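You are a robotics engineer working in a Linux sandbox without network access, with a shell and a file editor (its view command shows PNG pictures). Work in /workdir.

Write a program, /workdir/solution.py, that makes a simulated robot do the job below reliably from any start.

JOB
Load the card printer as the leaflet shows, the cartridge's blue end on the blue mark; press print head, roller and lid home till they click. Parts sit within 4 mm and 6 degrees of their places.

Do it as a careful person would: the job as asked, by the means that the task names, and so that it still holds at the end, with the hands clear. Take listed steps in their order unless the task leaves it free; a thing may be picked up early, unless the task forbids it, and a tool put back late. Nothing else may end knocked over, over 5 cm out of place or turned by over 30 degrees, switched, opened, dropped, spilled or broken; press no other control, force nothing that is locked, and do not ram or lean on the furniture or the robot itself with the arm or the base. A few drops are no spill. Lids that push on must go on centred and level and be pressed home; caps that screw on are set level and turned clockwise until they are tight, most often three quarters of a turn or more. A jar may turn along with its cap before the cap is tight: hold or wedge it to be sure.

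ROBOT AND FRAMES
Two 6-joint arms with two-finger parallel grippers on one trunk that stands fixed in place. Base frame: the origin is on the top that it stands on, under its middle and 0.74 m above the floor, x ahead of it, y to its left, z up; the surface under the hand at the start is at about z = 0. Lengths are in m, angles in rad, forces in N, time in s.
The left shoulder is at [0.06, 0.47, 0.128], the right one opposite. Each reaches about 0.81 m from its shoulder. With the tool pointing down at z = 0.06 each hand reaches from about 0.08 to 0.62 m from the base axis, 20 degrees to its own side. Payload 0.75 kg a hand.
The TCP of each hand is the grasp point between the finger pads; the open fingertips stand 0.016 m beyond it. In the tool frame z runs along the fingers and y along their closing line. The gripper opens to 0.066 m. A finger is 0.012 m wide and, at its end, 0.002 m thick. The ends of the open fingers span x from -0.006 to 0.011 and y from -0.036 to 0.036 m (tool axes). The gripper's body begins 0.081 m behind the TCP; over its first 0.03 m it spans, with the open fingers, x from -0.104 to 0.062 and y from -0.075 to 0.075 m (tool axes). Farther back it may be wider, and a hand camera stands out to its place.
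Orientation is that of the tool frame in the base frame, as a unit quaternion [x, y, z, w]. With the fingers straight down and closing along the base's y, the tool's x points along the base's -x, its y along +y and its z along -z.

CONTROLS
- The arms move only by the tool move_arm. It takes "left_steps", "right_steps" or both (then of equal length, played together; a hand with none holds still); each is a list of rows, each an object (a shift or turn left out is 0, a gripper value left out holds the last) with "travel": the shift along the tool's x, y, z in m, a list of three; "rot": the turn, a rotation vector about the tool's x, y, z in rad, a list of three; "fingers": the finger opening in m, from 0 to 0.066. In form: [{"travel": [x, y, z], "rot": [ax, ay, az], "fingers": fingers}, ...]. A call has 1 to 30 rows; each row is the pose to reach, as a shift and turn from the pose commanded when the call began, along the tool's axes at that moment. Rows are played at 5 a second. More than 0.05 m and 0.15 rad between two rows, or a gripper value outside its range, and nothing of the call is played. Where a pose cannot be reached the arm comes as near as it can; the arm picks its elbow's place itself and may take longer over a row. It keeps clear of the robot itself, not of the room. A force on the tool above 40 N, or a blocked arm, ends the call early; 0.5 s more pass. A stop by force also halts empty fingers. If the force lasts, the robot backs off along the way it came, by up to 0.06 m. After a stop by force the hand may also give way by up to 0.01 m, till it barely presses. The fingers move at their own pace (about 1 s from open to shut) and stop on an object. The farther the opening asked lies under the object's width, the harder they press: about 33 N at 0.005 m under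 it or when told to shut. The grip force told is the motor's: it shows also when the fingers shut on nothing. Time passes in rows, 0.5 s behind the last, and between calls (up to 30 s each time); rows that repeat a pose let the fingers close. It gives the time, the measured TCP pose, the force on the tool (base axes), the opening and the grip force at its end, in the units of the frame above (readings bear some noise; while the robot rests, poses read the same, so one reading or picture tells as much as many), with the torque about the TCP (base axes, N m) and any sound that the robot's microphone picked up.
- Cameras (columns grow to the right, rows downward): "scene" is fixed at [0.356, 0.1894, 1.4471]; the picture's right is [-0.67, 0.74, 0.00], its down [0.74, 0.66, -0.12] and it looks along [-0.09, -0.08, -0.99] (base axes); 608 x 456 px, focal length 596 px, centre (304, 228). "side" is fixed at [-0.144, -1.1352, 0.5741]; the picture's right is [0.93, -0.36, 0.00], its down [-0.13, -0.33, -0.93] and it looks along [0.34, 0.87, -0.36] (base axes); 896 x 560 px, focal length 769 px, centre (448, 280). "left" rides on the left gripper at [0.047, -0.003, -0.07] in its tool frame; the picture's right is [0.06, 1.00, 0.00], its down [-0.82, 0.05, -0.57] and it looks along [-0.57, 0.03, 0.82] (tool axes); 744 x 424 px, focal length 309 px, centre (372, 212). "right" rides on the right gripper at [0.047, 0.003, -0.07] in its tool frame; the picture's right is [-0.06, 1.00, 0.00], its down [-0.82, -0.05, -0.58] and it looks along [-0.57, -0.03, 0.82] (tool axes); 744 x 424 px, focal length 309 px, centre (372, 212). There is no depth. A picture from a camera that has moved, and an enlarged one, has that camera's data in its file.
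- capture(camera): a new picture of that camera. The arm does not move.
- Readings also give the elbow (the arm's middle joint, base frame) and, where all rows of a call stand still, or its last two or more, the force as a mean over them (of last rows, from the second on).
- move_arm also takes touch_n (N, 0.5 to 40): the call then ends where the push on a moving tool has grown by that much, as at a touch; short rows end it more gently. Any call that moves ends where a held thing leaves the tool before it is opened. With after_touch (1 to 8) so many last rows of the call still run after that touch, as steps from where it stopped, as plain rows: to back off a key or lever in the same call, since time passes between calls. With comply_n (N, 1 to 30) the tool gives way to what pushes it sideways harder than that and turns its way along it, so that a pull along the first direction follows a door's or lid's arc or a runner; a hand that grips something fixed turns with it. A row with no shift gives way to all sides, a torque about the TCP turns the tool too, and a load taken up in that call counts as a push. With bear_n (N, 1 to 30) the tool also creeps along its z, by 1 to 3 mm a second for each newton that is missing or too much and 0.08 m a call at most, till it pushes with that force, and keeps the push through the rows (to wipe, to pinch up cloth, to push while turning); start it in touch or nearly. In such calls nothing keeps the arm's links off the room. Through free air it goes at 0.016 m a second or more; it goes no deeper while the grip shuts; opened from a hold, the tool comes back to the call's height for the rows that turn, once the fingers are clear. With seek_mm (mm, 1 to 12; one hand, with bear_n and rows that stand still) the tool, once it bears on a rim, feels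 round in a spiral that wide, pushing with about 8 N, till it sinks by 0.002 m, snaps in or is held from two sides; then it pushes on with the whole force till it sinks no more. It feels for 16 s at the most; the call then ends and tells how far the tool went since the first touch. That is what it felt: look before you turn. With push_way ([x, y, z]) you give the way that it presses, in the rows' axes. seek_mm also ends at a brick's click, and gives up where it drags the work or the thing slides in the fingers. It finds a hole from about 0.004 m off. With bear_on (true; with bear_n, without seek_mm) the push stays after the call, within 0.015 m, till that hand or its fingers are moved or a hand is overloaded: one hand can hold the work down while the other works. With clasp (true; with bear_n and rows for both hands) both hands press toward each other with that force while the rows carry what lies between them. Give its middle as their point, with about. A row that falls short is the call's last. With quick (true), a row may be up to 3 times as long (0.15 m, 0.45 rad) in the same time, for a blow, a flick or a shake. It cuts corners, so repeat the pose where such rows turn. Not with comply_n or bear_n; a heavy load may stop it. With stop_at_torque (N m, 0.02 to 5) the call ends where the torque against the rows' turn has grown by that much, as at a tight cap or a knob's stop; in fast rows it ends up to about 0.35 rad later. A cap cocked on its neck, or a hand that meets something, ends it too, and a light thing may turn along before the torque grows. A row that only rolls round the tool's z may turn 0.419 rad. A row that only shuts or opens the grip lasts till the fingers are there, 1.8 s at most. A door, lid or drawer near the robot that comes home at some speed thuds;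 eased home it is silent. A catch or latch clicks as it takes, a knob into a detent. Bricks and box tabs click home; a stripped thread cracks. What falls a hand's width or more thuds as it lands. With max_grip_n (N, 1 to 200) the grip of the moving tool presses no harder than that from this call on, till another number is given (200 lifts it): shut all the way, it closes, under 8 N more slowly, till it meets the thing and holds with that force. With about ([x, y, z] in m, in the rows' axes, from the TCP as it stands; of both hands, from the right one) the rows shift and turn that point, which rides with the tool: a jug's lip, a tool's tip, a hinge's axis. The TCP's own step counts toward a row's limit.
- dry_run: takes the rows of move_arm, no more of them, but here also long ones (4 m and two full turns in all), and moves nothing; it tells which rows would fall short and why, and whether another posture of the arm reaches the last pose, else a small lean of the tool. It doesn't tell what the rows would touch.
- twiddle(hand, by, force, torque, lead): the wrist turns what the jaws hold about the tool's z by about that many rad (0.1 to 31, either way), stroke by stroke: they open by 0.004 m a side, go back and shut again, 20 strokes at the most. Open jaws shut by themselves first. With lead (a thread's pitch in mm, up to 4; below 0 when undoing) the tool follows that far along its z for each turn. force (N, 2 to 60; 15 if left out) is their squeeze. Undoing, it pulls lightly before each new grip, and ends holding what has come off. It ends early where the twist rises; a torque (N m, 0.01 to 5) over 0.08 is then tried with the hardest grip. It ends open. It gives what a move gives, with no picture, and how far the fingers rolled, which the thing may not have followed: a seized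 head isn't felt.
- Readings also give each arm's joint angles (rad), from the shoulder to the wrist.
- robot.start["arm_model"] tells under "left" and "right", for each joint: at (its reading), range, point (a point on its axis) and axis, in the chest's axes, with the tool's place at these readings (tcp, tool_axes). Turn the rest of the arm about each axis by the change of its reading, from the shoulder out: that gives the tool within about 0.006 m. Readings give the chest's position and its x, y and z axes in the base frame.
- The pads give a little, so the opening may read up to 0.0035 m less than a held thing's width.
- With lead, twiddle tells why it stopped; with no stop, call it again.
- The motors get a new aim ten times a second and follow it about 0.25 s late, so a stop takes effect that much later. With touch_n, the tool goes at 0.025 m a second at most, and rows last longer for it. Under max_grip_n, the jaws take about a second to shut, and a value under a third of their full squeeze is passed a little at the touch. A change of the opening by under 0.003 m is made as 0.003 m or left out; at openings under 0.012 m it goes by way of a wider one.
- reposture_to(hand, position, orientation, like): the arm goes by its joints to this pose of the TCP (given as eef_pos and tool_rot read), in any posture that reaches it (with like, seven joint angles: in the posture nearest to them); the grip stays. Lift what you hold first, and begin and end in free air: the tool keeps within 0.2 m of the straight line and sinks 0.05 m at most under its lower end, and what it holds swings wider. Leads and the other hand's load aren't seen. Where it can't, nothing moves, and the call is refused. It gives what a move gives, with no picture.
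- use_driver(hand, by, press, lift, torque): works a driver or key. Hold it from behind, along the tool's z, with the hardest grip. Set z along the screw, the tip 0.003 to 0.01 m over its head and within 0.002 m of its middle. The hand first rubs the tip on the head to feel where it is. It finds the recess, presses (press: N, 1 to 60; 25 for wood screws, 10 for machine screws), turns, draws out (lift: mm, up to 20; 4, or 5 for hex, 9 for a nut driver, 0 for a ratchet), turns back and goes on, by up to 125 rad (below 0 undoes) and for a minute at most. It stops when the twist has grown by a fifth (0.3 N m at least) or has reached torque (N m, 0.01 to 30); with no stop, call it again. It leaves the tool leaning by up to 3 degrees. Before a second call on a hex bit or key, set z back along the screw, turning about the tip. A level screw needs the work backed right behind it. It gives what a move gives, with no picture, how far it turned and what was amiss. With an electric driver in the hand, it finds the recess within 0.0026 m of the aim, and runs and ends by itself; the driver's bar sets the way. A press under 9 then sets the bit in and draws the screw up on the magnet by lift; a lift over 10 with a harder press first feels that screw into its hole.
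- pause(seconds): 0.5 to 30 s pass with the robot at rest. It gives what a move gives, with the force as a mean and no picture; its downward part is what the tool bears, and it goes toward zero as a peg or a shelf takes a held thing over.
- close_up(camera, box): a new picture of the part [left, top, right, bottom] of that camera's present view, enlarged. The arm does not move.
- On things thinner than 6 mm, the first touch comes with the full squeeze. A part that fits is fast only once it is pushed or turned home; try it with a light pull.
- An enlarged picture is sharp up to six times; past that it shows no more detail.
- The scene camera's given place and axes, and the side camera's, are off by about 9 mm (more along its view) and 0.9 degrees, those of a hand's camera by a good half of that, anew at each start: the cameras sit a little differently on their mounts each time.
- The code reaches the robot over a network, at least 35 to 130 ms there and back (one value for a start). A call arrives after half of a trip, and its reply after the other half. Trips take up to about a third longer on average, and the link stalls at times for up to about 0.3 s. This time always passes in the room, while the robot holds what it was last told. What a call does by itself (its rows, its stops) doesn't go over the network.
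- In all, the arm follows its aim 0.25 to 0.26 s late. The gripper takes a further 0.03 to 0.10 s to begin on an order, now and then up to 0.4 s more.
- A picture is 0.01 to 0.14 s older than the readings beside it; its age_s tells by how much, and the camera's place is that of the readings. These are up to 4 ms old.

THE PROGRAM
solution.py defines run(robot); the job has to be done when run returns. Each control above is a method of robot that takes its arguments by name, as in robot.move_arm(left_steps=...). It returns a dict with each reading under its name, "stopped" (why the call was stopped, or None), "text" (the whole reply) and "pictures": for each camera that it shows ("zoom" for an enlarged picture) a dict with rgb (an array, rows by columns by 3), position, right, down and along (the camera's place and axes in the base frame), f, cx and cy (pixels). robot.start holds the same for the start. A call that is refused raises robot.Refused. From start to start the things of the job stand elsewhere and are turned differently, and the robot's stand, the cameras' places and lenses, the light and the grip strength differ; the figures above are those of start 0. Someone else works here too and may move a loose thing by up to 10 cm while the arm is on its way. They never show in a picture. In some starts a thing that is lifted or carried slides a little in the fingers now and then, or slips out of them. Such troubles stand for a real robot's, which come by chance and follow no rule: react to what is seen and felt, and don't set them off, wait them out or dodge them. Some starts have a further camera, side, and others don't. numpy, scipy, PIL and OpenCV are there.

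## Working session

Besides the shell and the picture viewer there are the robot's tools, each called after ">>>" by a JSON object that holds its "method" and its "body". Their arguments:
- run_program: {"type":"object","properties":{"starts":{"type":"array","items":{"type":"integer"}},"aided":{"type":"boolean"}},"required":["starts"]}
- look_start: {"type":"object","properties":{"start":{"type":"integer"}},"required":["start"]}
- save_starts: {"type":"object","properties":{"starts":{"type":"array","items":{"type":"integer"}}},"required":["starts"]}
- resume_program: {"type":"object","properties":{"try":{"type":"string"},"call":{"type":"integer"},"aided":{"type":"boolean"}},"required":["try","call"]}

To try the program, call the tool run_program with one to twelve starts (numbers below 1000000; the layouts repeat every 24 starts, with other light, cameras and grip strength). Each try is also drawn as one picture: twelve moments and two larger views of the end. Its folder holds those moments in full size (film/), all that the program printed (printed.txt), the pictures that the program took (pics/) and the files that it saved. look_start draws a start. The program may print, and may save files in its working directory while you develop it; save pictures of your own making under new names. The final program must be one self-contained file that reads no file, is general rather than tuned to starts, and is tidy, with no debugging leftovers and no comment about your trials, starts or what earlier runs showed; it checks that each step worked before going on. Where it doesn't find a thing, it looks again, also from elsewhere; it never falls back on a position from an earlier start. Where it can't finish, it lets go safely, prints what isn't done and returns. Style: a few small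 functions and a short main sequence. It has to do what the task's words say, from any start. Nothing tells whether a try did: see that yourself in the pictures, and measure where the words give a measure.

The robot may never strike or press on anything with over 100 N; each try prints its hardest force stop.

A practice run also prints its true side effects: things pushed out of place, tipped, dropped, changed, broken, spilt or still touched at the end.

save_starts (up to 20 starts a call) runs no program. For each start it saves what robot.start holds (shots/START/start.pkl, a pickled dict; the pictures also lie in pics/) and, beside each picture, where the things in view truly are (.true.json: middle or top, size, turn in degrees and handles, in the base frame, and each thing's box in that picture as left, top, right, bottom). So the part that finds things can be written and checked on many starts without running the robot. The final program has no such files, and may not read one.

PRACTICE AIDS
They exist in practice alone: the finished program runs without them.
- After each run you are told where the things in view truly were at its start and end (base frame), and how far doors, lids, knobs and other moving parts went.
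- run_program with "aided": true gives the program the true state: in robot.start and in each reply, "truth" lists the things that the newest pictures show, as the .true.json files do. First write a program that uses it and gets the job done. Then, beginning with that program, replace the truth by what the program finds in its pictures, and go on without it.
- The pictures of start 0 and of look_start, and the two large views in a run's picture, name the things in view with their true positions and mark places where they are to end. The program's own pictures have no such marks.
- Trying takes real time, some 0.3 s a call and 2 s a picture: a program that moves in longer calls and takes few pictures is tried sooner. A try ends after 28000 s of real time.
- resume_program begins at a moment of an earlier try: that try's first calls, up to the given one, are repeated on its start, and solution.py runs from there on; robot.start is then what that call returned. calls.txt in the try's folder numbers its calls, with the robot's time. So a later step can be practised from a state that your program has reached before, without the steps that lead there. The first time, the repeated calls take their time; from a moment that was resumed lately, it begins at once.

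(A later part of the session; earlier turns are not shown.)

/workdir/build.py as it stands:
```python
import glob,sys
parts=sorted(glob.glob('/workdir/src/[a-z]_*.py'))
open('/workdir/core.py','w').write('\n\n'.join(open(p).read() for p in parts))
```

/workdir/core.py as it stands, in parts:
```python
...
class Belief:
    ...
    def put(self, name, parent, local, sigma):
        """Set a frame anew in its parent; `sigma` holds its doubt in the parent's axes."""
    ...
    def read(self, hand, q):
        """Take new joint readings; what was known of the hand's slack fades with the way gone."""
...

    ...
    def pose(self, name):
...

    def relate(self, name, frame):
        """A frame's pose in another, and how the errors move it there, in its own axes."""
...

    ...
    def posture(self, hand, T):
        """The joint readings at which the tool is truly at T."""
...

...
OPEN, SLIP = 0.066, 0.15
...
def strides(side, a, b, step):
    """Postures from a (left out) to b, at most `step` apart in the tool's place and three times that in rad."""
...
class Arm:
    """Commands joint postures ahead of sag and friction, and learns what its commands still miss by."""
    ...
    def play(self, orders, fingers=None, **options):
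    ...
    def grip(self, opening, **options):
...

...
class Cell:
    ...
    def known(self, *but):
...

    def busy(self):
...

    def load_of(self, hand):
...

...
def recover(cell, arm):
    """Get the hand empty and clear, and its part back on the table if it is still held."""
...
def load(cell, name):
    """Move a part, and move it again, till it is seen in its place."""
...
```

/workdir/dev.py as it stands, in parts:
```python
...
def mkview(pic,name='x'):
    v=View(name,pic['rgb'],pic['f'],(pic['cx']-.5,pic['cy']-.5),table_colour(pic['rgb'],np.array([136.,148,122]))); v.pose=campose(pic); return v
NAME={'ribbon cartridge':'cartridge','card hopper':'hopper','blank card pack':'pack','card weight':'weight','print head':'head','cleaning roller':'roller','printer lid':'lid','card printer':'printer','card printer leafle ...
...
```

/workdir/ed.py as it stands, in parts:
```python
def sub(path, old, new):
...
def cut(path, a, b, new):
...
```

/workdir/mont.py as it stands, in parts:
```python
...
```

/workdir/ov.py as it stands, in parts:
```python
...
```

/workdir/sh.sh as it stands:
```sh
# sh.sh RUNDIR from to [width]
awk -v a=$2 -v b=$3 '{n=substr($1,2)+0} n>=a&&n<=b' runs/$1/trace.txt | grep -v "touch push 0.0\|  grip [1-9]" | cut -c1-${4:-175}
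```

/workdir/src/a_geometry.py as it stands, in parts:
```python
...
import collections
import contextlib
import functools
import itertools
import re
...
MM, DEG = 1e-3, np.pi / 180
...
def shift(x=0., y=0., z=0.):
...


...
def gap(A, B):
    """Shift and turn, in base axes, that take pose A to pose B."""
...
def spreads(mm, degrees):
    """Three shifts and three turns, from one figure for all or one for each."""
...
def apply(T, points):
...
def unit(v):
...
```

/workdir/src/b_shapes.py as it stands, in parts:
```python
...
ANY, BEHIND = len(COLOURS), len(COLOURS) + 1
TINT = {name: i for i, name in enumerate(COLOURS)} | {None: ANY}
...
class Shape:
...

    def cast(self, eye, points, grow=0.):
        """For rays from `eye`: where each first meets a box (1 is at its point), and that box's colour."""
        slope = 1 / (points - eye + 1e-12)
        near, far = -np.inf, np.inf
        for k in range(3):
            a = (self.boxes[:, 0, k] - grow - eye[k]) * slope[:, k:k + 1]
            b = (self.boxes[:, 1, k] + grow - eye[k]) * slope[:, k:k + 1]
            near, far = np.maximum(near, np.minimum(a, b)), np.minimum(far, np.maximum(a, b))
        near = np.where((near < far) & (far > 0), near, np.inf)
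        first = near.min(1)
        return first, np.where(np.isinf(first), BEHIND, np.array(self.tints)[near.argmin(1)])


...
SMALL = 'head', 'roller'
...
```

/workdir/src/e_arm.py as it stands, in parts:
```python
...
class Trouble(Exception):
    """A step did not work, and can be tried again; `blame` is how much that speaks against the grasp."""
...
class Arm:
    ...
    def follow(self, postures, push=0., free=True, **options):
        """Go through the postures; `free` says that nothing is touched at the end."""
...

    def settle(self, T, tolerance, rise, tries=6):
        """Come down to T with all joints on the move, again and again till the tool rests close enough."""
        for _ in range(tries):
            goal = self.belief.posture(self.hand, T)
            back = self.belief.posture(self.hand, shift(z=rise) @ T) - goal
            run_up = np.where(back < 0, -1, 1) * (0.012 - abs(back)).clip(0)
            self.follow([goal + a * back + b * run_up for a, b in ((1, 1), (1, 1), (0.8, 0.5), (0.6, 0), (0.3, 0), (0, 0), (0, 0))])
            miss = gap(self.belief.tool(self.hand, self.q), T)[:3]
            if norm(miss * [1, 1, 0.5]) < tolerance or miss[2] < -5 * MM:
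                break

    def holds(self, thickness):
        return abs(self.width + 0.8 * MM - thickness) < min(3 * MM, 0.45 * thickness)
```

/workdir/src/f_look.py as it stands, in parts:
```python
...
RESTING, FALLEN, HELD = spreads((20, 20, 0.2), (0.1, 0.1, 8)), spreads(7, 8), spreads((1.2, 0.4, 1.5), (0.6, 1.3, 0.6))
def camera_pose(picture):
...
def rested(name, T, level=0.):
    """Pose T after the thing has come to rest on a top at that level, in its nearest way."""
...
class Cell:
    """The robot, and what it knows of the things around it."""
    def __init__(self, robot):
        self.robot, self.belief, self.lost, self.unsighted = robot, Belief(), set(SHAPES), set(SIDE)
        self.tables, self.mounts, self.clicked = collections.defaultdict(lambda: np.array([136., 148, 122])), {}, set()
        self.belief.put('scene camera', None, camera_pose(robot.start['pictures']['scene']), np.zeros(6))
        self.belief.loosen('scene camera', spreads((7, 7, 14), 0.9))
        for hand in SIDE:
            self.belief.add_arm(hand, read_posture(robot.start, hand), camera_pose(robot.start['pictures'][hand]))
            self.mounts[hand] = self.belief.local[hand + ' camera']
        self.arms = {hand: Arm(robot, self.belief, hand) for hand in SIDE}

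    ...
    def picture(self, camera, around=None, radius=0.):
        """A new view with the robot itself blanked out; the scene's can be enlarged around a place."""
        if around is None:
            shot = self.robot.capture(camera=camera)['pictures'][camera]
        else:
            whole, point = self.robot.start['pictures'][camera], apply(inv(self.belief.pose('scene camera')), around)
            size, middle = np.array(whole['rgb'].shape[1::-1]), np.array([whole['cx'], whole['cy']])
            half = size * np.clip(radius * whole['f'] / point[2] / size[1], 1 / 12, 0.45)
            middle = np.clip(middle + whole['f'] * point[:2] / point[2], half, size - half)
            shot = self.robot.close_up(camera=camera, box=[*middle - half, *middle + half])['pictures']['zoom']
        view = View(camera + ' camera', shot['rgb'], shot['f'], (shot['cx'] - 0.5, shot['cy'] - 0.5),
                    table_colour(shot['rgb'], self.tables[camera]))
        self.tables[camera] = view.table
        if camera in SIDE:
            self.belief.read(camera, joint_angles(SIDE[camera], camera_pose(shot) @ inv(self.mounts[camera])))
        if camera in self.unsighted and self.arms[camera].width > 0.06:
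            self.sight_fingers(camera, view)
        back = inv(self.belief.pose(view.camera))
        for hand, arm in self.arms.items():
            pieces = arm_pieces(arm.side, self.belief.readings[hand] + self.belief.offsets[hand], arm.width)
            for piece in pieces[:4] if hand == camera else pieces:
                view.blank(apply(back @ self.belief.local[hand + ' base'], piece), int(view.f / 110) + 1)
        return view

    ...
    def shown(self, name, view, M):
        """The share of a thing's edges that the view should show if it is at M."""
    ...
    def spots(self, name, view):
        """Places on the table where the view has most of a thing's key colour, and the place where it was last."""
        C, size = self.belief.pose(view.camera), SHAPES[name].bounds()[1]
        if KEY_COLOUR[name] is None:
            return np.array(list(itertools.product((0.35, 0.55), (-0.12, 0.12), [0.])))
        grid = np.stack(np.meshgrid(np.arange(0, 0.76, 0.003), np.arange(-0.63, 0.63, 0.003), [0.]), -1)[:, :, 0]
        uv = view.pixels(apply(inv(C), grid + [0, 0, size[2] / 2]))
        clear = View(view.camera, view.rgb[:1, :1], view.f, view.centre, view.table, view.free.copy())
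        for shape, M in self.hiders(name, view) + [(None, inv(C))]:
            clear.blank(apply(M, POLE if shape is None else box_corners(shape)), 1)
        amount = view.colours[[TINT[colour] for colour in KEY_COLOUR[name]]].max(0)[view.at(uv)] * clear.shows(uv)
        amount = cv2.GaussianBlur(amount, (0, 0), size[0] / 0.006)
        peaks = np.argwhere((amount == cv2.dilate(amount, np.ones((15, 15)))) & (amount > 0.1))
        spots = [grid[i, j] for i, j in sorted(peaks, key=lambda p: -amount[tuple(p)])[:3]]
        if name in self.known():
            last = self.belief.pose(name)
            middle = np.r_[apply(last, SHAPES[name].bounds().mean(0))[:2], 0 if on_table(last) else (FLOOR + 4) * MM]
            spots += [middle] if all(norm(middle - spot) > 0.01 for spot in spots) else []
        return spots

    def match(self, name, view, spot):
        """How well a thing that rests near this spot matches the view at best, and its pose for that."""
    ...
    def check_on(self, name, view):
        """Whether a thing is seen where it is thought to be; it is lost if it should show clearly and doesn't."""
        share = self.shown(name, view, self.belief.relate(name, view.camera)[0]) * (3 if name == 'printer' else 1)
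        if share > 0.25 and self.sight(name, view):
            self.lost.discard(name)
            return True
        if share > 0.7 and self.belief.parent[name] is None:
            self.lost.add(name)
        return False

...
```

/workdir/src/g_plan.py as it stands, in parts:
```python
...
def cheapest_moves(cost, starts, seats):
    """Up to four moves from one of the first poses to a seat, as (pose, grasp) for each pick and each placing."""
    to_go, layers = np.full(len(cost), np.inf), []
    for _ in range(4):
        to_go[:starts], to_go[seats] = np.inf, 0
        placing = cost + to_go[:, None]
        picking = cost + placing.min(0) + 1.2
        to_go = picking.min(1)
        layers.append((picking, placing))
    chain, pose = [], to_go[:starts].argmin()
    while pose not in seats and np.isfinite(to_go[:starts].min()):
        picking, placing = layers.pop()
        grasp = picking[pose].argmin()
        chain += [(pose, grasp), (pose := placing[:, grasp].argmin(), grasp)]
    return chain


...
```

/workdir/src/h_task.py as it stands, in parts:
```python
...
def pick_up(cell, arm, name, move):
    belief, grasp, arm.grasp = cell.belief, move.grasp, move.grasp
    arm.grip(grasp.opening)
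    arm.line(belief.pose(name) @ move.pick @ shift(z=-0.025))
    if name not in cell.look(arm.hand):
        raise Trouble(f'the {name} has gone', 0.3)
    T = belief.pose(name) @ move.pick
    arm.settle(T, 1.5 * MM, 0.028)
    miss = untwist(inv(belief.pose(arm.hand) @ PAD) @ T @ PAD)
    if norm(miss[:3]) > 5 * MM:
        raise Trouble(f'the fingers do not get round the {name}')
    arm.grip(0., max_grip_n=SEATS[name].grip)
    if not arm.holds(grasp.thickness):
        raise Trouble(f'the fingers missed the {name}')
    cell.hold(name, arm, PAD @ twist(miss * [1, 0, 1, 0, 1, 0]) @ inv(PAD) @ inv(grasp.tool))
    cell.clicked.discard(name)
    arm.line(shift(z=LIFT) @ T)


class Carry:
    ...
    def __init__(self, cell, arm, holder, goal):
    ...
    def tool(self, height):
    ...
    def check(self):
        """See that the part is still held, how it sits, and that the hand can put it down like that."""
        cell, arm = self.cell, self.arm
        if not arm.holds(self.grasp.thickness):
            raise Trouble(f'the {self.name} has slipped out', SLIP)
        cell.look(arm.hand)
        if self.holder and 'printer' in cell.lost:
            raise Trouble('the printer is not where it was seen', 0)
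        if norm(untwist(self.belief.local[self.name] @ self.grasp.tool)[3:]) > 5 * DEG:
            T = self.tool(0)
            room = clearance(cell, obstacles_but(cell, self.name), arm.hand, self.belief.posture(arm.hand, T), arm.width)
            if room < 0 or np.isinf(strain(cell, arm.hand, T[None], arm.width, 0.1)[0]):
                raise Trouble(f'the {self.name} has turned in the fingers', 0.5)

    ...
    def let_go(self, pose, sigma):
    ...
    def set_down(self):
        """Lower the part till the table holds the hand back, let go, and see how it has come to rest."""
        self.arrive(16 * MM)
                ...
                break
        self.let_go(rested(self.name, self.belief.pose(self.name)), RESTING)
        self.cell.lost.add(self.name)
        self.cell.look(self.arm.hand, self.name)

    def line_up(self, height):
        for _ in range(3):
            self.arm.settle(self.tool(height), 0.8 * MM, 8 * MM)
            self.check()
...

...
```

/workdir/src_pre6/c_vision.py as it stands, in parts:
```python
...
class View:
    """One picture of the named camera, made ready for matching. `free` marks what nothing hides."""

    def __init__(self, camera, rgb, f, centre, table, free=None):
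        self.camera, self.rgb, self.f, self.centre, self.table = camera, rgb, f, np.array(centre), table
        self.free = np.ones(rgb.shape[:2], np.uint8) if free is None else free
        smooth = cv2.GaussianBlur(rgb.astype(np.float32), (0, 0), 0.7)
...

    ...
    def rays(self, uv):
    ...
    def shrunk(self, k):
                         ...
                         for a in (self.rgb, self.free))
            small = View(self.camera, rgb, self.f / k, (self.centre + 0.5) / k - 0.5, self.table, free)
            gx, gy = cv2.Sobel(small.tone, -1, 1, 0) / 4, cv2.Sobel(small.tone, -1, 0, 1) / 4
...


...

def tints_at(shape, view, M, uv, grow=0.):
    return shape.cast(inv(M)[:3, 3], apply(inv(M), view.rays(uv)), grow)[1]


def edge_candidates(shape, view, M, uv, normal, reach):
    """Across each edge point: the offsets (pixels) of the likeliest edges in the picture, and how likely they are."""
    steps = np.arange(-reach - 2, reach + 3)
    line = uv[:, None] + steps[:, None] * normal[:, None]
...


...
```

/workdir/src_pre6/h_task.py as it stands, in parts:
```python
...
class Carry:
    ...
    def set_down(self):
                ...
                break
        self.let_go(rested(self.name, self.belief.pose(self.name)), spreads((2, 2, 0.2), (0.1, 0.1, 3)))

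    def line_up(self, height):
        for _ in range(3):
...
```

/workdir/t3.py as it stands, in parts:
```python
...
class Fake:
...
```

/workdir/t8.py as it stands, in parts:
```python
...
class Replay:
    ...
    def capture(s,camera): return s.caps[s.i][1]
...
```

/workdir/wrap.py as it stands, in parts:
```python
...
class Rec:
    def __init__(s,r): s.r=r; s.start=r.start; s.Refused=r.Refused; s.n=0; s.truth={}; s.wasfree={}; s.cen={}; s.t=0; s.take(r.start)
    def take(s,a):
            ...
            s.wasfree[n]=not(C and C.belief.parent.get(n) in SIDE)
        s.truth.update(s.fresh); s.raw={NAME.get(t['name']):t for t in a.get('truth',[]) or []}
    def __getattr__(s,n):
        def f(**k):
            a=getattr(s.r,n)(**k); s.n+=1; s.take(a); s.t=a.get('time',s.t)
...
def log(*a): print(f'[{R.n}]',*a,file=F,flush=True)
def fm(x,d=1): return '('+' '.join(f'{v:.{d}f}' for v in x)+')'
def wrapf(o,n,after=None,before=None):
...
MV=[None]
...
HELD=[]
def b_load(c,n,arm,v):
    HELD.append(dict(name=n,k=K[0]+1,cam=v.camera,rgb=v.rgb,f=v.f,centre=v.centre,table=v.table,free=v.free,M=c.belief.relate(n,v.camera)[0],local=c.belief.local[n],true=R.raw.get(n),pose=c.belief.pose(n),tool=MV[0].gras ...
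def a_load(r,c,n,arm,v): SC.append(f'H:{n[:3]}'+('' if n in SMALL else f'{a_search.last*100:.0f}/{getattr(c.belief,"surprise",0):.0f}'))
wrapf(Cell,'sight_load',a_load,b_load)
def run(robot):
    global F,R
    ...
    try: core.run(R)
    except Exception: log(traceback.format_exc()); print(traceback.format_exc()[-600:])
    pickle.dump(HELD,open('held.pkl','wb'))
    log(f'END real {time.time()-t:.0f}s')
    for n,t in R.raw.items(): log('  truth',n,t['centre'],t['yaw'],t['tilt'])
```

```bash
cd /workdir && sh sh.sh 021_start25 25 262 200
```

```text
[25]  look4 right pri55/4 hea77/2 rol63/5 lid64/7 pac57/2 lea72/0 ?hop24 ?hop60 ?hop26 hop60/1 
[27]  look5 right pri56/4 rol69/2 car67/1 wei80/2 lea69/2 
[27] PLAN head left 29  lean 0>0 (0.17 0.13) > (0.17 0.12) t=47.4
[31]  look6 left hea66/3 pac52/3  err (2 0 0) tilt 90/90
[31] PICK_UP
[34]  look7 left hea59/2 pac!37/2 
[35]   settle (-0.2 -0.1 0.4 0.2 0.1 -0.4) 1 calls
[37]   grip 0 -> 27.9 33.0N
[38] SET_DOWN
[39]  look8 left H:hea pac66/4  inhand (0.2 0.0 0.4 0.0 0.1 0.0) ERR (2 -0 1) tilt 92/91
[41]  look9 left H:hea pac46/0  inhand (0.2 0.0 0.4 0.0 0.1 0.0) ERR (2 -0 1) tilt 91/90
[43]  look10 left H:hea  inhand (0.2 0.0 0.4 0.0 0.1 0.0) ERR (3 -1 1) tilt 91/90
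[47] LET_GO
[51]  look11 left ?hea60 ?hea60 hea61/6  err (0 1 -0) tilt 108/107
[51] PLAN head left 28  lean 37>20 (0.17 0.12) > (0.17 0.12) t=89.7
[55]  look12 left hea55/8 pac52/4  err (2 3 1) tilt 108/107
[55] PICK_UP
[58]  look13 left hea62/5 
[59]   MOVED head 5 mm
[59]   settle (0.3 -4.6 12.6 -1.8 0.4 0.4) 1 calls
[59] TROUBLE in pick_up : the fingers do not get round the head
[59] RECOVER
[64]  look14 scene pri55/0 rol56/0 car72/1 lid71/0 hop59/0 pac61/0 wei81/1 lea78/1 ?hea68 hea70/2 
[64] PLAN head left 28  lean 37>20 (0.17 0.12) > (0.17 0.12) t=124.8
[68]  look15 left hea66/1 rol61/1 hop41/3  err (1 1 0) tilt 108/107
[68] PICK_UP
[71]  look16 left pri!22/3 hea61/1 
[72]   MOVED head 5 mm
[72]   settle (0.2 -5.0 11.0 -2.0 -0.0 0.4) 1 calls
[72] TROUBLE in pick_up : the fingers do not get round the head
[72] RECOVER
[78]  look17 scene pri54/0 rol56/0 car72/0 lid71/0 hop59/0 pac60/0 wei81/0 lea77/1 ?hea68 hea69/2 
[78] PLAN head left 28  lean 17>0 (0.17 0.11) > (0.17 0.12) t=158.9
[82]  look18 left hea60/1 rol67/1 hop47/0  err (1 0 0) tilt 108/107
[82] PICK_UP
[85]  look19 left hea58/1 rol49/2 
[86]   settle (-0.2 0.2 -0.6 -0.0 0.0 0.3) 1 calls
[88]   grip 0 -> 27.1 33.4N
[89] SET_DOWN
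[90]  look20 left H:hea pri!18/2  inhand (-0.2 0.0 -0.6 -0.0 0.0 0.0) ERR (1 -0 -0) tilt 107/107
[92]  look21 left H:hea  inhand (-0.2 0.0 -0.6 -0.0 0.0 0.0) ERR (2 -0 0) tilt 91/90
[94]  look22 left H:hea  inhand (-0.2 0.0 -0.6 -0.0 0.0 0.0) ERR (1 0 0) tilt 91/90
[98] LET_GO
[102]  look23 left rol51/1 ?hea65 hea65/0  err (2 -0 0) tilt 90/90
[102] PLAN head left 28  lean 40>50 (0.17 0.12) > (0.13 0.08) t=196.1
[106]  look24 left hea66/2 pac48/2  err (1 0 0) tilt 90/90
[106] PICK_UP
[109]  look25 left hea63/5 
[110]   settle (-1.0 0.4 -1.3 -0.1 0.1 -0.0) 1 calls
[112]   grip 0 -> 27.1 32.6N
[113] SET_DOWN
[114]  look26 left H:hea  inhand (0.7 -0.0 -1.1 0.0 -0.1 0.0) ERR (1 -0 -0) tilt 90/90
[117]  look27 left H:hea pri57/1 rol70/5 hop54/4  inhand (0.7 -0.0 -1.1 0.0 -0.1 0.0) ERR (2 -0 -1) tilt 2/0
[119]  look28 left H:hea pri53/0 rol66/3 hop44/2  inhand (0.7 -0.0 -1.1 0.0 -0.1 0.0) ERR (2 -0 -1) tilt 1/0
[122] LET_GO
[126]  look29 left pri41/1 rol68/1 hop50/1 ?hea68 ?hea67 hea68/0  err (2 -1 0) tilt 0/0
[126] PLAN head left 12  lean 10>10 (0.13 0.08) > seat t=239.9
[129]  look30 left pri53/3 hea70/2 rol64/1 car64/2 
[132]  look31 left hea74/1 rol59/1 pac!36/1  err (2 -0 1) tilt 0/0
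[132] PICK_UP
[134]   MOVED head 87 mm
[135]  look32 left hea!13/1 
[135] TROUBLE in pick_up : the head has gone
[135] RECOVER
[141]  look33 scene pri55/0 rol56/0 car72/0 lid71/0 hop59/0 pac61/0 wei81/0 lea77/1 ?hea70 ?hea15 hea69/1 
[141] PLAN head left 28  lean 20>20 (0.04 0.10) > seat t=274.8
[145]  look34 left pri61/1 rol77/0 car57/1 
[147]  look35 left hea82/3 pac42/1  err (3 -0 1) tilt 0/0
[147] PICK_UP
[150]  look36 left hea77/4 
[151]   settle (0.4 -1.2 -0.5 0.2 -0.0 0.3) 1 calls
[153]   grip 0 -> 27.1 32.9N
[154] INSERT
[155]  look37 left H:hea pac!34/4  inhand (-0.6 0.0 -0.7 0.0 0.1 0.0) ERR (2 1 -0) tilt 0/0
[158]  look38 left H:hea pri60/1 rol78/0 car50/1  inhand (-0.6 0.0 -0.7 0.0 0.1 0.0) off (2.2 1.3 62.9 0.0 -0.0 -0.2) true (3 1 63) 90 0 ERR (2 0 1) tilt 0/0
[160]  look39 left H:hea pri58/0 rol78/0  inhand (-0.6 0.0 -0.7 0.0 0.1 0.0) off (0.1 0.7 20.9 -0.2 0.0 0.5) true (0 1 21) 91 0 ERR (1 1 1) tilt 0/0
[162]   settle (-0.3 0.6 0.7 -0.1 0.0 0.2) 2 calls
[163]  look40 left H:hea pri57/0 rol76/0  inhand (-0.6 0.0 -0.7 0.0 0.1 0.0) off (-0.3 0.6 12.1 -0.0 -0.1 0.2) true (0 1 12) 91 0 ERR (2 1 1) tilt 0/0
[163]   line_up -> None off (-0.3 0.6 12.1 -0.0 -0.1 0.2)
[165]  look41 left H:hea pri55/0 rol77/0  inhand (-0.6 0.0 -0.7 0.0 0.1 0.0) off (-0.2 -0.3 -0.3 -0.0 -0.1 0.1) true (0 -0 0) 91 0 ERR (1 1 1) tilt 0/0
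[165]   sinks_to -> True off (-0.2 -0.3 -0.3 -0.0 -0.1 0.1)
[166]   touch push 8 lag (-0.4 -0.8 0.5 -0.2 -0.3 -0.2) F (0 -0 11)
[167]   touch push 14 lag (-0.5 -0.9 0.8 -0.3 -0.1 -0.3) F (2 -3 18)
[168]   TEXT  ['heard: snap']
[168]   touch push 20 lag (-0.4 -0.4 -0.0 -0.2 -0.1 -0.1) F (4 -4 23)
[168]   press -> True off (-0.4 -0.5 -2.0 -0.2 -0.1 -0.1)
[168] LET_GO
[172]  look42 left pri56/0 hea79/2 rol77/0 car56/1 
[172] SEATED head t=327.2
[172] PLAN roller right 28  lean 0>0 (0.16 -0.04) > (0.13 0.04) t=327.2
[177]  look43 right rol77/2  err (3 1 -0) tilt 90/90
[177] PICK_UP
[180]  look44 right rol63/1 
[181]   settle (1.3 0.0 1.0 -0.1 0.1 -0.3) 1 calls
[183]   grip 0 -> 26.9 33.1N
[184] SET_DOWN
[185]  look45 right H:rol pac!15/1  inhand (-1.0 0.0 1.0 -0.0 0.0 0.0) ERR (3 -0 0) tilt 90/90
[187]  look46 right H:rol wei!32/1  inhand (-1.0 0.0 1.0 -0.0 0.0 0.0) ERR (3 1 1) tilt 90/90
[189]  look47 right H:rol  inhand (-1.0 0.0 1.0 -0.0 0.0 0.0) ERR (3 0 1) tilt 90/90
[193] LET_GO
[197]  look48 right wei!10/1 ?rol76 ?rol76 rol76/1  err (4 -0 -0) tilt 90/90
[197] PLAN roller right 28  lean 30>60 (0.13 0.04) > (0.29 -0.36) t=376.5
[201]  look49 right rol76/2  err (4 0 0) tilt 90/90
[201] PICK_UP
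[204]  look50 right rol75/1 
[205]   settle (0.9 0.5 0.5 0.4 -0.1 -0.1) 1 calls
[207]   grip 0 -> 26.9 32.7N
[208] SET_DOWN
[209]  look51 right H:rol  inhand (-0.3 -0.0 0.4 0.0 -0.3 -0.0) ERR (3 2 1) tilt 90/90
[212]  look52 right H:rol pri61/6 hop53/3  inhand (0.5 -0.0 0.9 0.0 -0.3 -0.0) ERR (3 0 -1) tilt 1/0
[214]  look53 right H:rol pri61/0  inhand (0.5 -0.0 0.9 0.0 -0.3 -0.0) ERR (3 0 -2) tilt 1/0
[217] LET_GO
[221]  look54 right pri62/1 hop40/4 ?rol71 rol70/5  err (2 1 -0) tilt 0/0
[221] PLAN roller right 28  lean 10>10 (0.29 -0.36) > seat t=426.2
[225]  look55 right pri58/0 hea68/2 car65/1 pac50/7 wei82/5 
[227]  look56 right pri47/0 rol70/1 hop56/2 pac48/3  err (2 1 0) tilt 0/0
[227] PICK_UP
[230]  look57 right rol70/1 hop54/1 
[231]   settle (-0.8 0.6 0.1 0.1 0.2 0.1) 1 calls
[233]   grip 0 -> 26.9 33.0N
[234] INSERT
[235]  look58 right H:rol pri!23/1 hop56/1  inhand (1.0 0.0 -0.0 0.0 0.2 0.0) ERR (2 1 1) tilt 1/1
[237]  look59 right H:rol pri46/0 car61/0 wei83/1  inhand (1.0 0.0 -0.0 0.0 0.2 0.0) off (0.2 0.6 62.8 -0.3 0.3 -0.2) true (0 1 64) -90 0 ERR (1 1 2) tilt 0/0
[239]  look60 right H:rol pri42/1 hea65/7 wei83/3  inhand (1.0 0.0 -0.0 0.0 0.2 0.0) off (0.1 1.2 19.7 0.3 0.1 0.0) true (0 1 21) -90 1 ERR (1 0 2) tilt 1/0
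[242]   settle (0.7 -0.2 0.4 -0.0 -0.2 -0.0) 3 calls
[243]  look61 right H:rol pri!36/3 hea64/2 car!17/2 wei44/0  inhand (1.0 0.0 -0.0 0.0 0.2 0.0) off (0.7 0.1 11.9 0.1 -0.1 -0.1) true (1 0 13) -90 1 ERR (2 0 2) tilt 1/0
[243] TROUBLE in check : the printer is not where it was seen
[243] RECOVER
[245] SET_DOWN
[246]  look62 right H:rol pri46/0 car61/0 wei82/1  inhand (1.0 0.0 -0.0 0.0 0.2 0.0) off (-0.4 -0.5 73.5 -0.3 0.3 0.1) true (0 0 74) -90 0 ERR (2 1 1) tilt 0/0
[249]  look63 right H:rol pri!35/1 lid!35/1 hop45/2  inhand (1.0 0.0 -0.0 0.0 0.2 0.0) ERR (1 0 1) tilt 0/0
[251]  look64 right H:rol pri!36/2 hop!37/2  inhand (1.0 0.0 -0.0 0.0 0.2 0.0) ERR (1 0 1) tilt 1/0
[255] LET_GO
[259]  look65 right pri48/5 ?rol71 rol70/0  err (1 1 0) tilt 0/0
[259] PLAN roller right 28  lean 10>10 (0.17 0.00) > seat t=490.4
[262]  look66 right pri55/0 hea68/2 rol69/1 car63/1 pac50/6 wei82/2 
```

```bash
cd /workdir && python3 ov.py runs/021_start26 75 76 77 c=2 s=0.9
```

```text
(no output)
```

View /workdir/v.png

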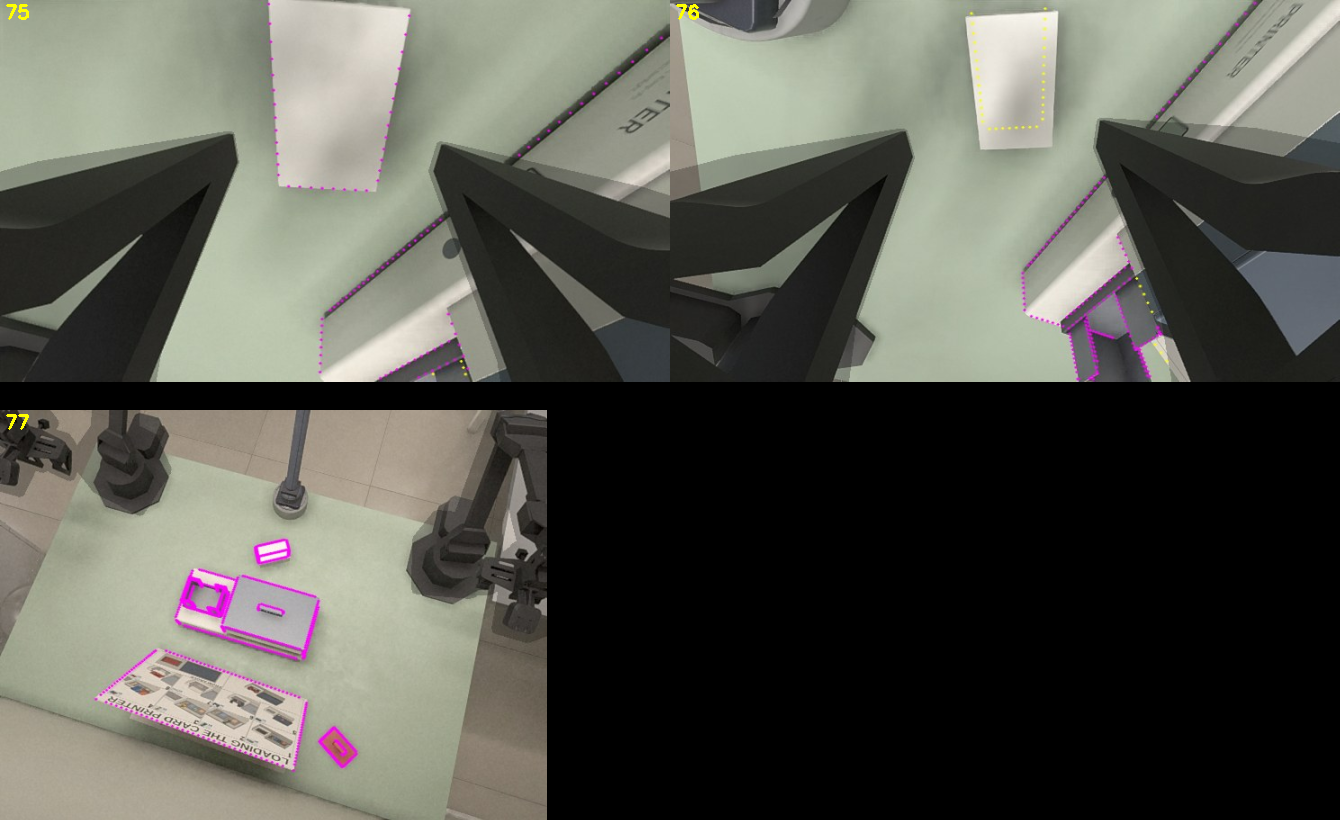

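```bash
cd /workdir && ls runs/021_start26/pics | tail -12; tail -15 runs/021_start26/calls.txt | cut -c1-160; cat t8.py
```

```text
335_right.json
335_right.png
338_scene.json
338_scene.png
339_zoom.json
339_zoom.png
340_zoom.json
340_zoom.png
341_zoom.json
341_zoom.png
342_zoom.json
342_zoom.png
287 542.8 s move_arm
288 542.8 s capture
289 557.3 s move_arm
290 559.3 s move_arm
291 561.5 s move_arm
292 568.2 s move_arm
293 569.6 s move_arm
294 569.6 s capture
295 576.7 s move_arm
296 578.1 s move_arm
297 578.1 s capture
298 578.6 s close_up
299 579.3 s close_up
300 580.1 s close_up
301 581.0 s close_up
from dev import *
import core
from t3 import err
class Replay:
    def __init__(s,S):
        s.start,log=pickle.load(open(f'runs/014_start{S}/log.pkl','rb'))
        s.caps=[(k['camera'],a) for n,k,a in log if n=='capture']
        z=[a['pictures']['zoom']['rgb'] for n,k,a in log if n=='close_up']
        s.M=np.vstack([np.hstack(z[i*3:i*3+3]) for i in range(3)]); s.log=log
        th={}
        for a in [s.start]+[a for _,_,a in log]:
            for t in a.get('truth',[]): th[t['name']]=t
        s.TR=truth(th.values())
        s.TR['printer']=shift(*s.TR['printer'][:2,3])
        if 'leaflet' in s.TR:
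            T=s.TR['leaflet']; s.TR['leaflet']=shift(*T[:2,3])@turn(2,np.arctan2(T[1,0],T[0,0]))@shift(-.022)@RESTS['leaflet'][0]
    def capture(s,camera): return s.caps[s.i][1]
    def close_up(s,camera,box):
        p=s.start['pictures']['scene']; H,W=p['rgb'].shape[:2]; z=W/(box[2]-box[0]); k=z/3
        A=np.array([[k,0,-box[0]*z+.5*k-.5],[0,k,-box[1]*z+.5*k-.5]])
        return {'pictures':{'zoom':dict(p,rgb=cv2.warpAffine(s.M,A,(W,H),flags=cv2.INTER_CUBIC),f=p['f']*z,cx=(p['cx']-box[0])*z,cy=(p['cy']-box[1])*z)}}
om=Cell.match; ML=[]
def mt(s,name,view,spot):
    r=om(s,name,view,spot); ML.append((name,r[0],r[1])); return r
Cell.match=mt
def rep(c,R): return ' '.join(f'{n[:3]}:'+('LOST' if n in c.lost else '?' if n not in R.TR else '%.0f/%.0f'%(lambda e:(norm(e[:3]),norm(e[3:])))(err(n,c.belief.pose(n),R.TR))) for n in SHAPES)
def ms(R):
    o=''
    for n in SHAPES:
        L=[(sc,n in R.TR and (lambda e:norm(e[:3])<45 and norm(e[3:])<12)(err(n,T,R.TR))) for m,sc,T in ML if m==n]
        if L: o+=f' {n[:3]} {max([s for s,k in L if k],default=0)*100:.0f}|{max([s for s,k in L if not k],default=0)*100:.0f}'
    ML.clear(); return o
if __name__=='__main__':
  for S in map(int,sys.argv[1:]):
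    R=Replay(S); c=Cell(R); t=time.time()
    for i,(cam,a) in enumerate(R.caps):
        R.i=i
        if i<2: c.picture(cam); continue
        if i in(2,6):
            for h in SIDE: c.belief.read(h,c.belief.posture(h,shift(.22,.5*SIDE[h],.283)@DOWN))
        seen=c.look(cam,*SHAPES); m=ms(R)
        if i==2: print(S,'scene',m)
        elif m or c.lost: print('   ',i,m,'lost',c.lost or '')
    print('  end',rep(c,R),f'{time.time()-t:.0f}s',flush=True)
```

```bash
cd /workdir && cat runs/021_start26/pics/339_zoom.json | head -c 900; cat > p1.py <<'EOF'
from dev import *
def loadpic(p):
    j=json.load(open(p+'.json')); rgb=cv2.imread(p+'.png')[...,::-1].copy(); return j,rgb
j,rgb=loadpic('runs/021_start26/pics/339_zoom'); print(j)
EOF
python3 p1.py | tail -1 | cut -c1-600
```

```text
{"position": [0.5949, 0.1269, 1.1333], "right": [-0.2882, 0.9576, 0.0], "down": [0.9328, 0.2808, -0.2259], "along": [-0.2163, -0.0651, -0.9742], "f": 2672.9, "cx": 308.5, "cy": 613.2, "age_s": 0.11}{'position': [0.5949, 0.1269, 1.1333], 'right': [-0.2882, 0.9576, 0.0], 'down': [0.9328, 0.2808, -0.2259], 'along': [-0.2163, -0.0651, -0.9742], 'f': 2672.9, 'cx': 308.5, 'cy': 613.2, 'age_s': 0.11}
```

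View /workdir/runs/021_start26/pics/339_zoom.png

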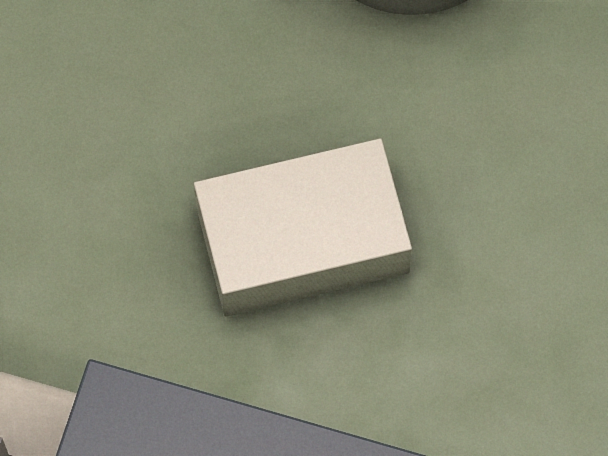

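```bash
cd /workdir && cat > e1.py <<'EOF'
from ed import *
cut('b_shapes.py',"    def cast(self","\n\nFLOOR,",'''    def cast(self, eye, points, grow=0.):
        """For rays from `eye`: where each first meets a box (1 is at its point), its colour and its face's axis."""
        slope, ends = 1 / (points - eye + 1e-12), self.boxes + [[-grow], [grow]] - eye
        near, far = -np.inf, np.inf
        for k in range(3):
            a, b = ends[:, 0, k] * slope[:, k:k + 1], ends[:, 1, k] * slope[:, k:k + 1]
            near, far = np.maximum(near, np.minimum(a, b)), np.minimum(far, np.maximum(a, b))
        near = np.where((near < far) & (far > 0), near, np.inf)
        first, box = near.min(1), near.argmin(1)
        return first, np.where(np.isinf(first), BEHIND, np.array(self.tints)[box]), (ends[box] * slope[:, None]).min(1).argmax(1)
''')
cut('c_vision.py',"def tints_at","def edge_candidates",'''def tints_at(shape, view, M, uv, grow=0.):
    """The colours due at these pixels; a steep white face takes on the colour of what is around it."""
    _, tints, axes = shape.cast(inv(M)[:3, 3], apply(inv(M), view.rays(uv)), grow)
    return np.where((tints == TINT['white']) & (abs(view.up @ M[:3, :3])[axes] < 0.4), ANY, tints)


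''')
sub('c_vision.py',"""    def __init__(self, camera, rgb, f, centre, table, free=None):
        self.camera, self.rgb, self.f, self.centre, self.table = camera, rgb, f, np.array(centre), table
""","""    def __init__(self, camera, rgb, f, centre, up, table, free=None):
        self.camera, self.rgb, self.f, self.centre, self.up, self.table = camera, rgb, f, np.array(centre), up, table
""")
sub('c_vision.py',"- 0.5, self.table, free)","- 0.5, self.up, self.table, free)")
sub('f_look.py',"""(shot['cx'] - 0.5, shot['cy'] - 0.5),
""","""(shot['cx'] - 0.5, shot['cy'] - 0.5), camera_pose(shot)[2, :3],
""")
sub('f_look.py',"clear = View(view.camera, view.rgb[:1, :1], view.f, view.centre, view.table, view.free.copy())","clear = copy.copy(view)\n        clear.free = view.free.copy()")
sub('a_geometry.py','import contextlib\n','import contextlib\nimport copy\n')
sub('f_look.py',"""        share = self.shown(name, view, self.belief.relate(name, view.camera)[0]) * (3 if name == 'printer' else 1)
        if share > 0.25 and""","""        share = self.shown(name, view, self.belief.relate(name, view.camera)[0])
        if share > (0.1 if name == 'printer' else 0.25) and""")
sub('h_task.py',"""        if self.holder and 'printer' in cell.lost:
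            raise Trouble('the printer is not where it was seen', 0)
""","")
sub('h_task.py',"""        self.let_go(rested(self.name, self.belief.pose(self.name)), RESTING)
        self.cell.lost.add(self.name)
""","""        self.let_go(rested(self.name, self.belief.pose(self.name)), spreads((2, 2, 0.2), (0.1, 0.1, 3)))
        self.cell.lost |= {self.name}.intersection(SMALL)
""")
cut('e_arm.py',"    def settle(","    def holds",'''    def settle(self, T, tolerance, start, tries=6):
        """Come from `start` to T with all joints on the move, again and again till the tool rests close enough."""
        way = unit(gap(start, T)[:3])
        for _ in range(tries):
            goal = self.belief.posture(self.hand, T)
            back = self.belief.posture(self.hand, start) - goal
            run_up = np.where(back < 0, -1, 1) * (0.012 - abs(back)).clip(0)
            self.follow([goal + a * back + b * run_up for a, b in ((1, 1), (1, 1), (0.8, 0.5), (0.6, 0), (0.3, 0), (0, 0), (0, 0))])
            miss = gap(self.belief.tool(self.hand, self.q), T)[:3]
            if norm(miss * [1, 1, 0.5]) < tolerance or miss @ way > 5 * MM:
                break

''')
sub('h_task.py',"arm.settle(T, 1.5 * MM, 0.028)","arm.settle(T, 1.5 * MM, T @ shift(z=-0.028))")
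sub('h_task.py',"self.arm.settle(self.tool(height), 0.8 * MM, 8 * MM)","self.arm.settle(self.tool(height), 0.8 * MM, self.tool(height + 8 * MM))")
sub('g_plan.py',"Up to four moves","Up to six moves")
sub('g_plan.py',"    for _ in range(4):\n        to_go","    for _ in range(6):\n        to_go")
EOF
python3 e1.py && sed -i "s/(pic\['cx'\]-.5,pic\['cy'\]-.5),table_colour/(pic['cx']-.5,pic['cy']-.5),campose(pic)[2,:3],table_colour/" dev.py && cat > p1.py <<'EOF'
from t3 import *
def loadpic(p):
    j=json.load(open(p+'.json')); j['rgb']=cv2.imread(p+'.png')[...,::-1].copy(); return j
pic=loadpic('runs/021_start26/pics/339_zoom'); v=mkview(pic,'scene camera')
c=Cell(Fake(pickle.load(open('shots/2/start.pkl','rb')))); c.belief.put('scene camera',None,v.pose,np.zeros(6))
print(v.table)
s,T=c.match('pack',v,np.array([.167,0,0])); print(s,T[2,:3],last)
EOF
python3 p1.py
```

```text
[135. 141. 115.]
0.7113738992225236 [0. 0. 1.] [0.71, 0.66, 0.5]
```

```bash
cd /workdir && python3 - <<'EOF'
s=open('wrap.py').read()
s=s.replace("def run(robot):",'''# ---- discovery data
SEEN=[]
def packview(v): return dict(cam=v.camera,png=cv2.imencode('.png',v.rgb)[1],f=v.f,centre=v.centre,up=v.up,table=v.table,free=cv2.imencode('.png',v.free)[1])
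def a_match2(r,c,n,v,spot):
    if MV[0] is None: return
    SEEN.append(dict(name=n,call=R.n,k=K[0]+1,view=packview(v),C=c.belief.pose(v.camera),spot=spot,poses={m:c.belief.pose(m) for m in c.known()},lost=set(c.lost),score=r[0],T=r[1],true=R.all.get(n),fresh=n in R.raw,printer=R.all.get('printer')))
wrapf(Cell,'match',a_match2)
# ---- injected drops
import random
INJ=dict(left=None,done=collections.Counter()); CFG=json.load(open('/workdir/inject.json')) if os.path.exists('/workdir/inject.json') else {}
def b_carry(c,*a,**k):
    last=c.holder is not None; p=CFG.get(c.name,CFG.get('p',0))*(1 if last else CFG.get('table',.3))
    INJ['on']=INJ['done'][c.name]<CFG.get('max',1) and random.random()<p
    INJ['at']=random.uniform(*CFG.get('range',(.15,1)))
wrapf(Carry,'arrive',None,b_carry)
ofollow=Arm.follow; otravel=core.travel
def travel2(cell,arm,T):
    n=cell.load_of(arm.hand)
    if not(n and INJ.get('on')): return otravel(cell,arm,T)
    INJ['on']=False; INJ['done'][n]+=1; got=[]
    Arm.follow=lambda a,P,**k: got.extend(P)
    try: otravel(cell,arm,T)
    finally: Arm.follow=ofollow
    P=[arm.goal]
    for q in got: P+=strides(arm.side,P[-1],q,.03)
    k=max(1,int(INJ['at']*(len(P)-1))); arm.follow(P[1:k+1])
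    log('INJECT',n,f'{k}/{len(P)}',fm(cell.belief.pose(n)[:3,3]-np.r_[cell.belief.pose('printer')[:2,3],0],3))
    with contextlib.suppress(Trouble): arm.follow((P[k+1:k+3]+[P[min(k+2,len(P)-1)]]*3)[:3],fingers=min(OPEN,arm.width+.012))
    arm.play([arm.aim]*3); arm.grip(0.)
    raise Trouble('injected: the held thing left the tool',SLIP)
core.travel=travel2
def a_fallen(r,c,n):
    R.capture(camera='scene'); t=R.raw.get(n); log('  fell',n,'thought',fm(c.belief.pose(n)[:3,3],3),'true',t and (t['centre'],t['yaw'],t['tilt']),'printer',fm(c.belief.pose('printer')[:2,3],3))
wrapf(core,'fallen',a_fallen)
def run(robot):
    random.seed(int(robot.start['left_eef_pos'][0]*1e4)+CFG.get('seed',0))''')
s=s.replace("    pickle.dump(HELD,open('held.pkl','wb'))","    pickle.dump(SEEN,open('seen.pkl','wb'))\n    if CFG.get('held'): pickle.dump(HELD,open('held.pkl','wb'))")
s=s.replace("s.n=0; s.truth={};","s.n=0; s.all={}; s.truth={};")
s=s.replace("for t in a.get('truth',[]) or []}\n","for t in a.get('truth',[]) or []}\n        s.all.update(s.raw)\n")
s=s.replace("rgb=v.rgb,f=v.f,","rgb=v.rgb,up=v.up,f=v.f,")
s=s.replace("    except Exception: log(traceback.format_exc()); print(traceback.format_exc()[-600:])","    except Exception: log(traceback.format_exc()); print(traceback.format_exc()[-600:])\n    R.capture(camera='scene')")
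s=s.replace("for n,t in R.raw.items(): log('  truth'","for n,t in R.all.items(): log('  truth'")
open('wrap.py','w').write(s)
EOF
echo '{"p":0.5,"max":1,"table":0.2,"seed":1}' > inject.json; python3 -c "import wrap"; df -h /workdir | tail -1; du -sh runs
```

```text
/dev/vda        252G  6.2G   76G   8% /
4.4G	runs
```

```bash
cd /workdir && python3 - <<'EOF'
s=open('wrap.py').read()
s=s.replace("def run(robot):",'''oload=core.load
def load2(cell,name):
    try: oload(cell,name)
    except Hopeless as e:
        log('HOPELESS',e); print('HOPELESS',e)
        if not CFG.get('go on'): raise
        for arm in cell.busy(): core.recover(cell,arm)
core.load=load2
def run(robot):''')
open('wrap.py','w').write(s)
EOF
echo '{"p":0.5,"max":1,"table":0.2,"seed":1,"go on":1}' > inject.json; python3 -c "import wrap"
```

```text
(no output)
```

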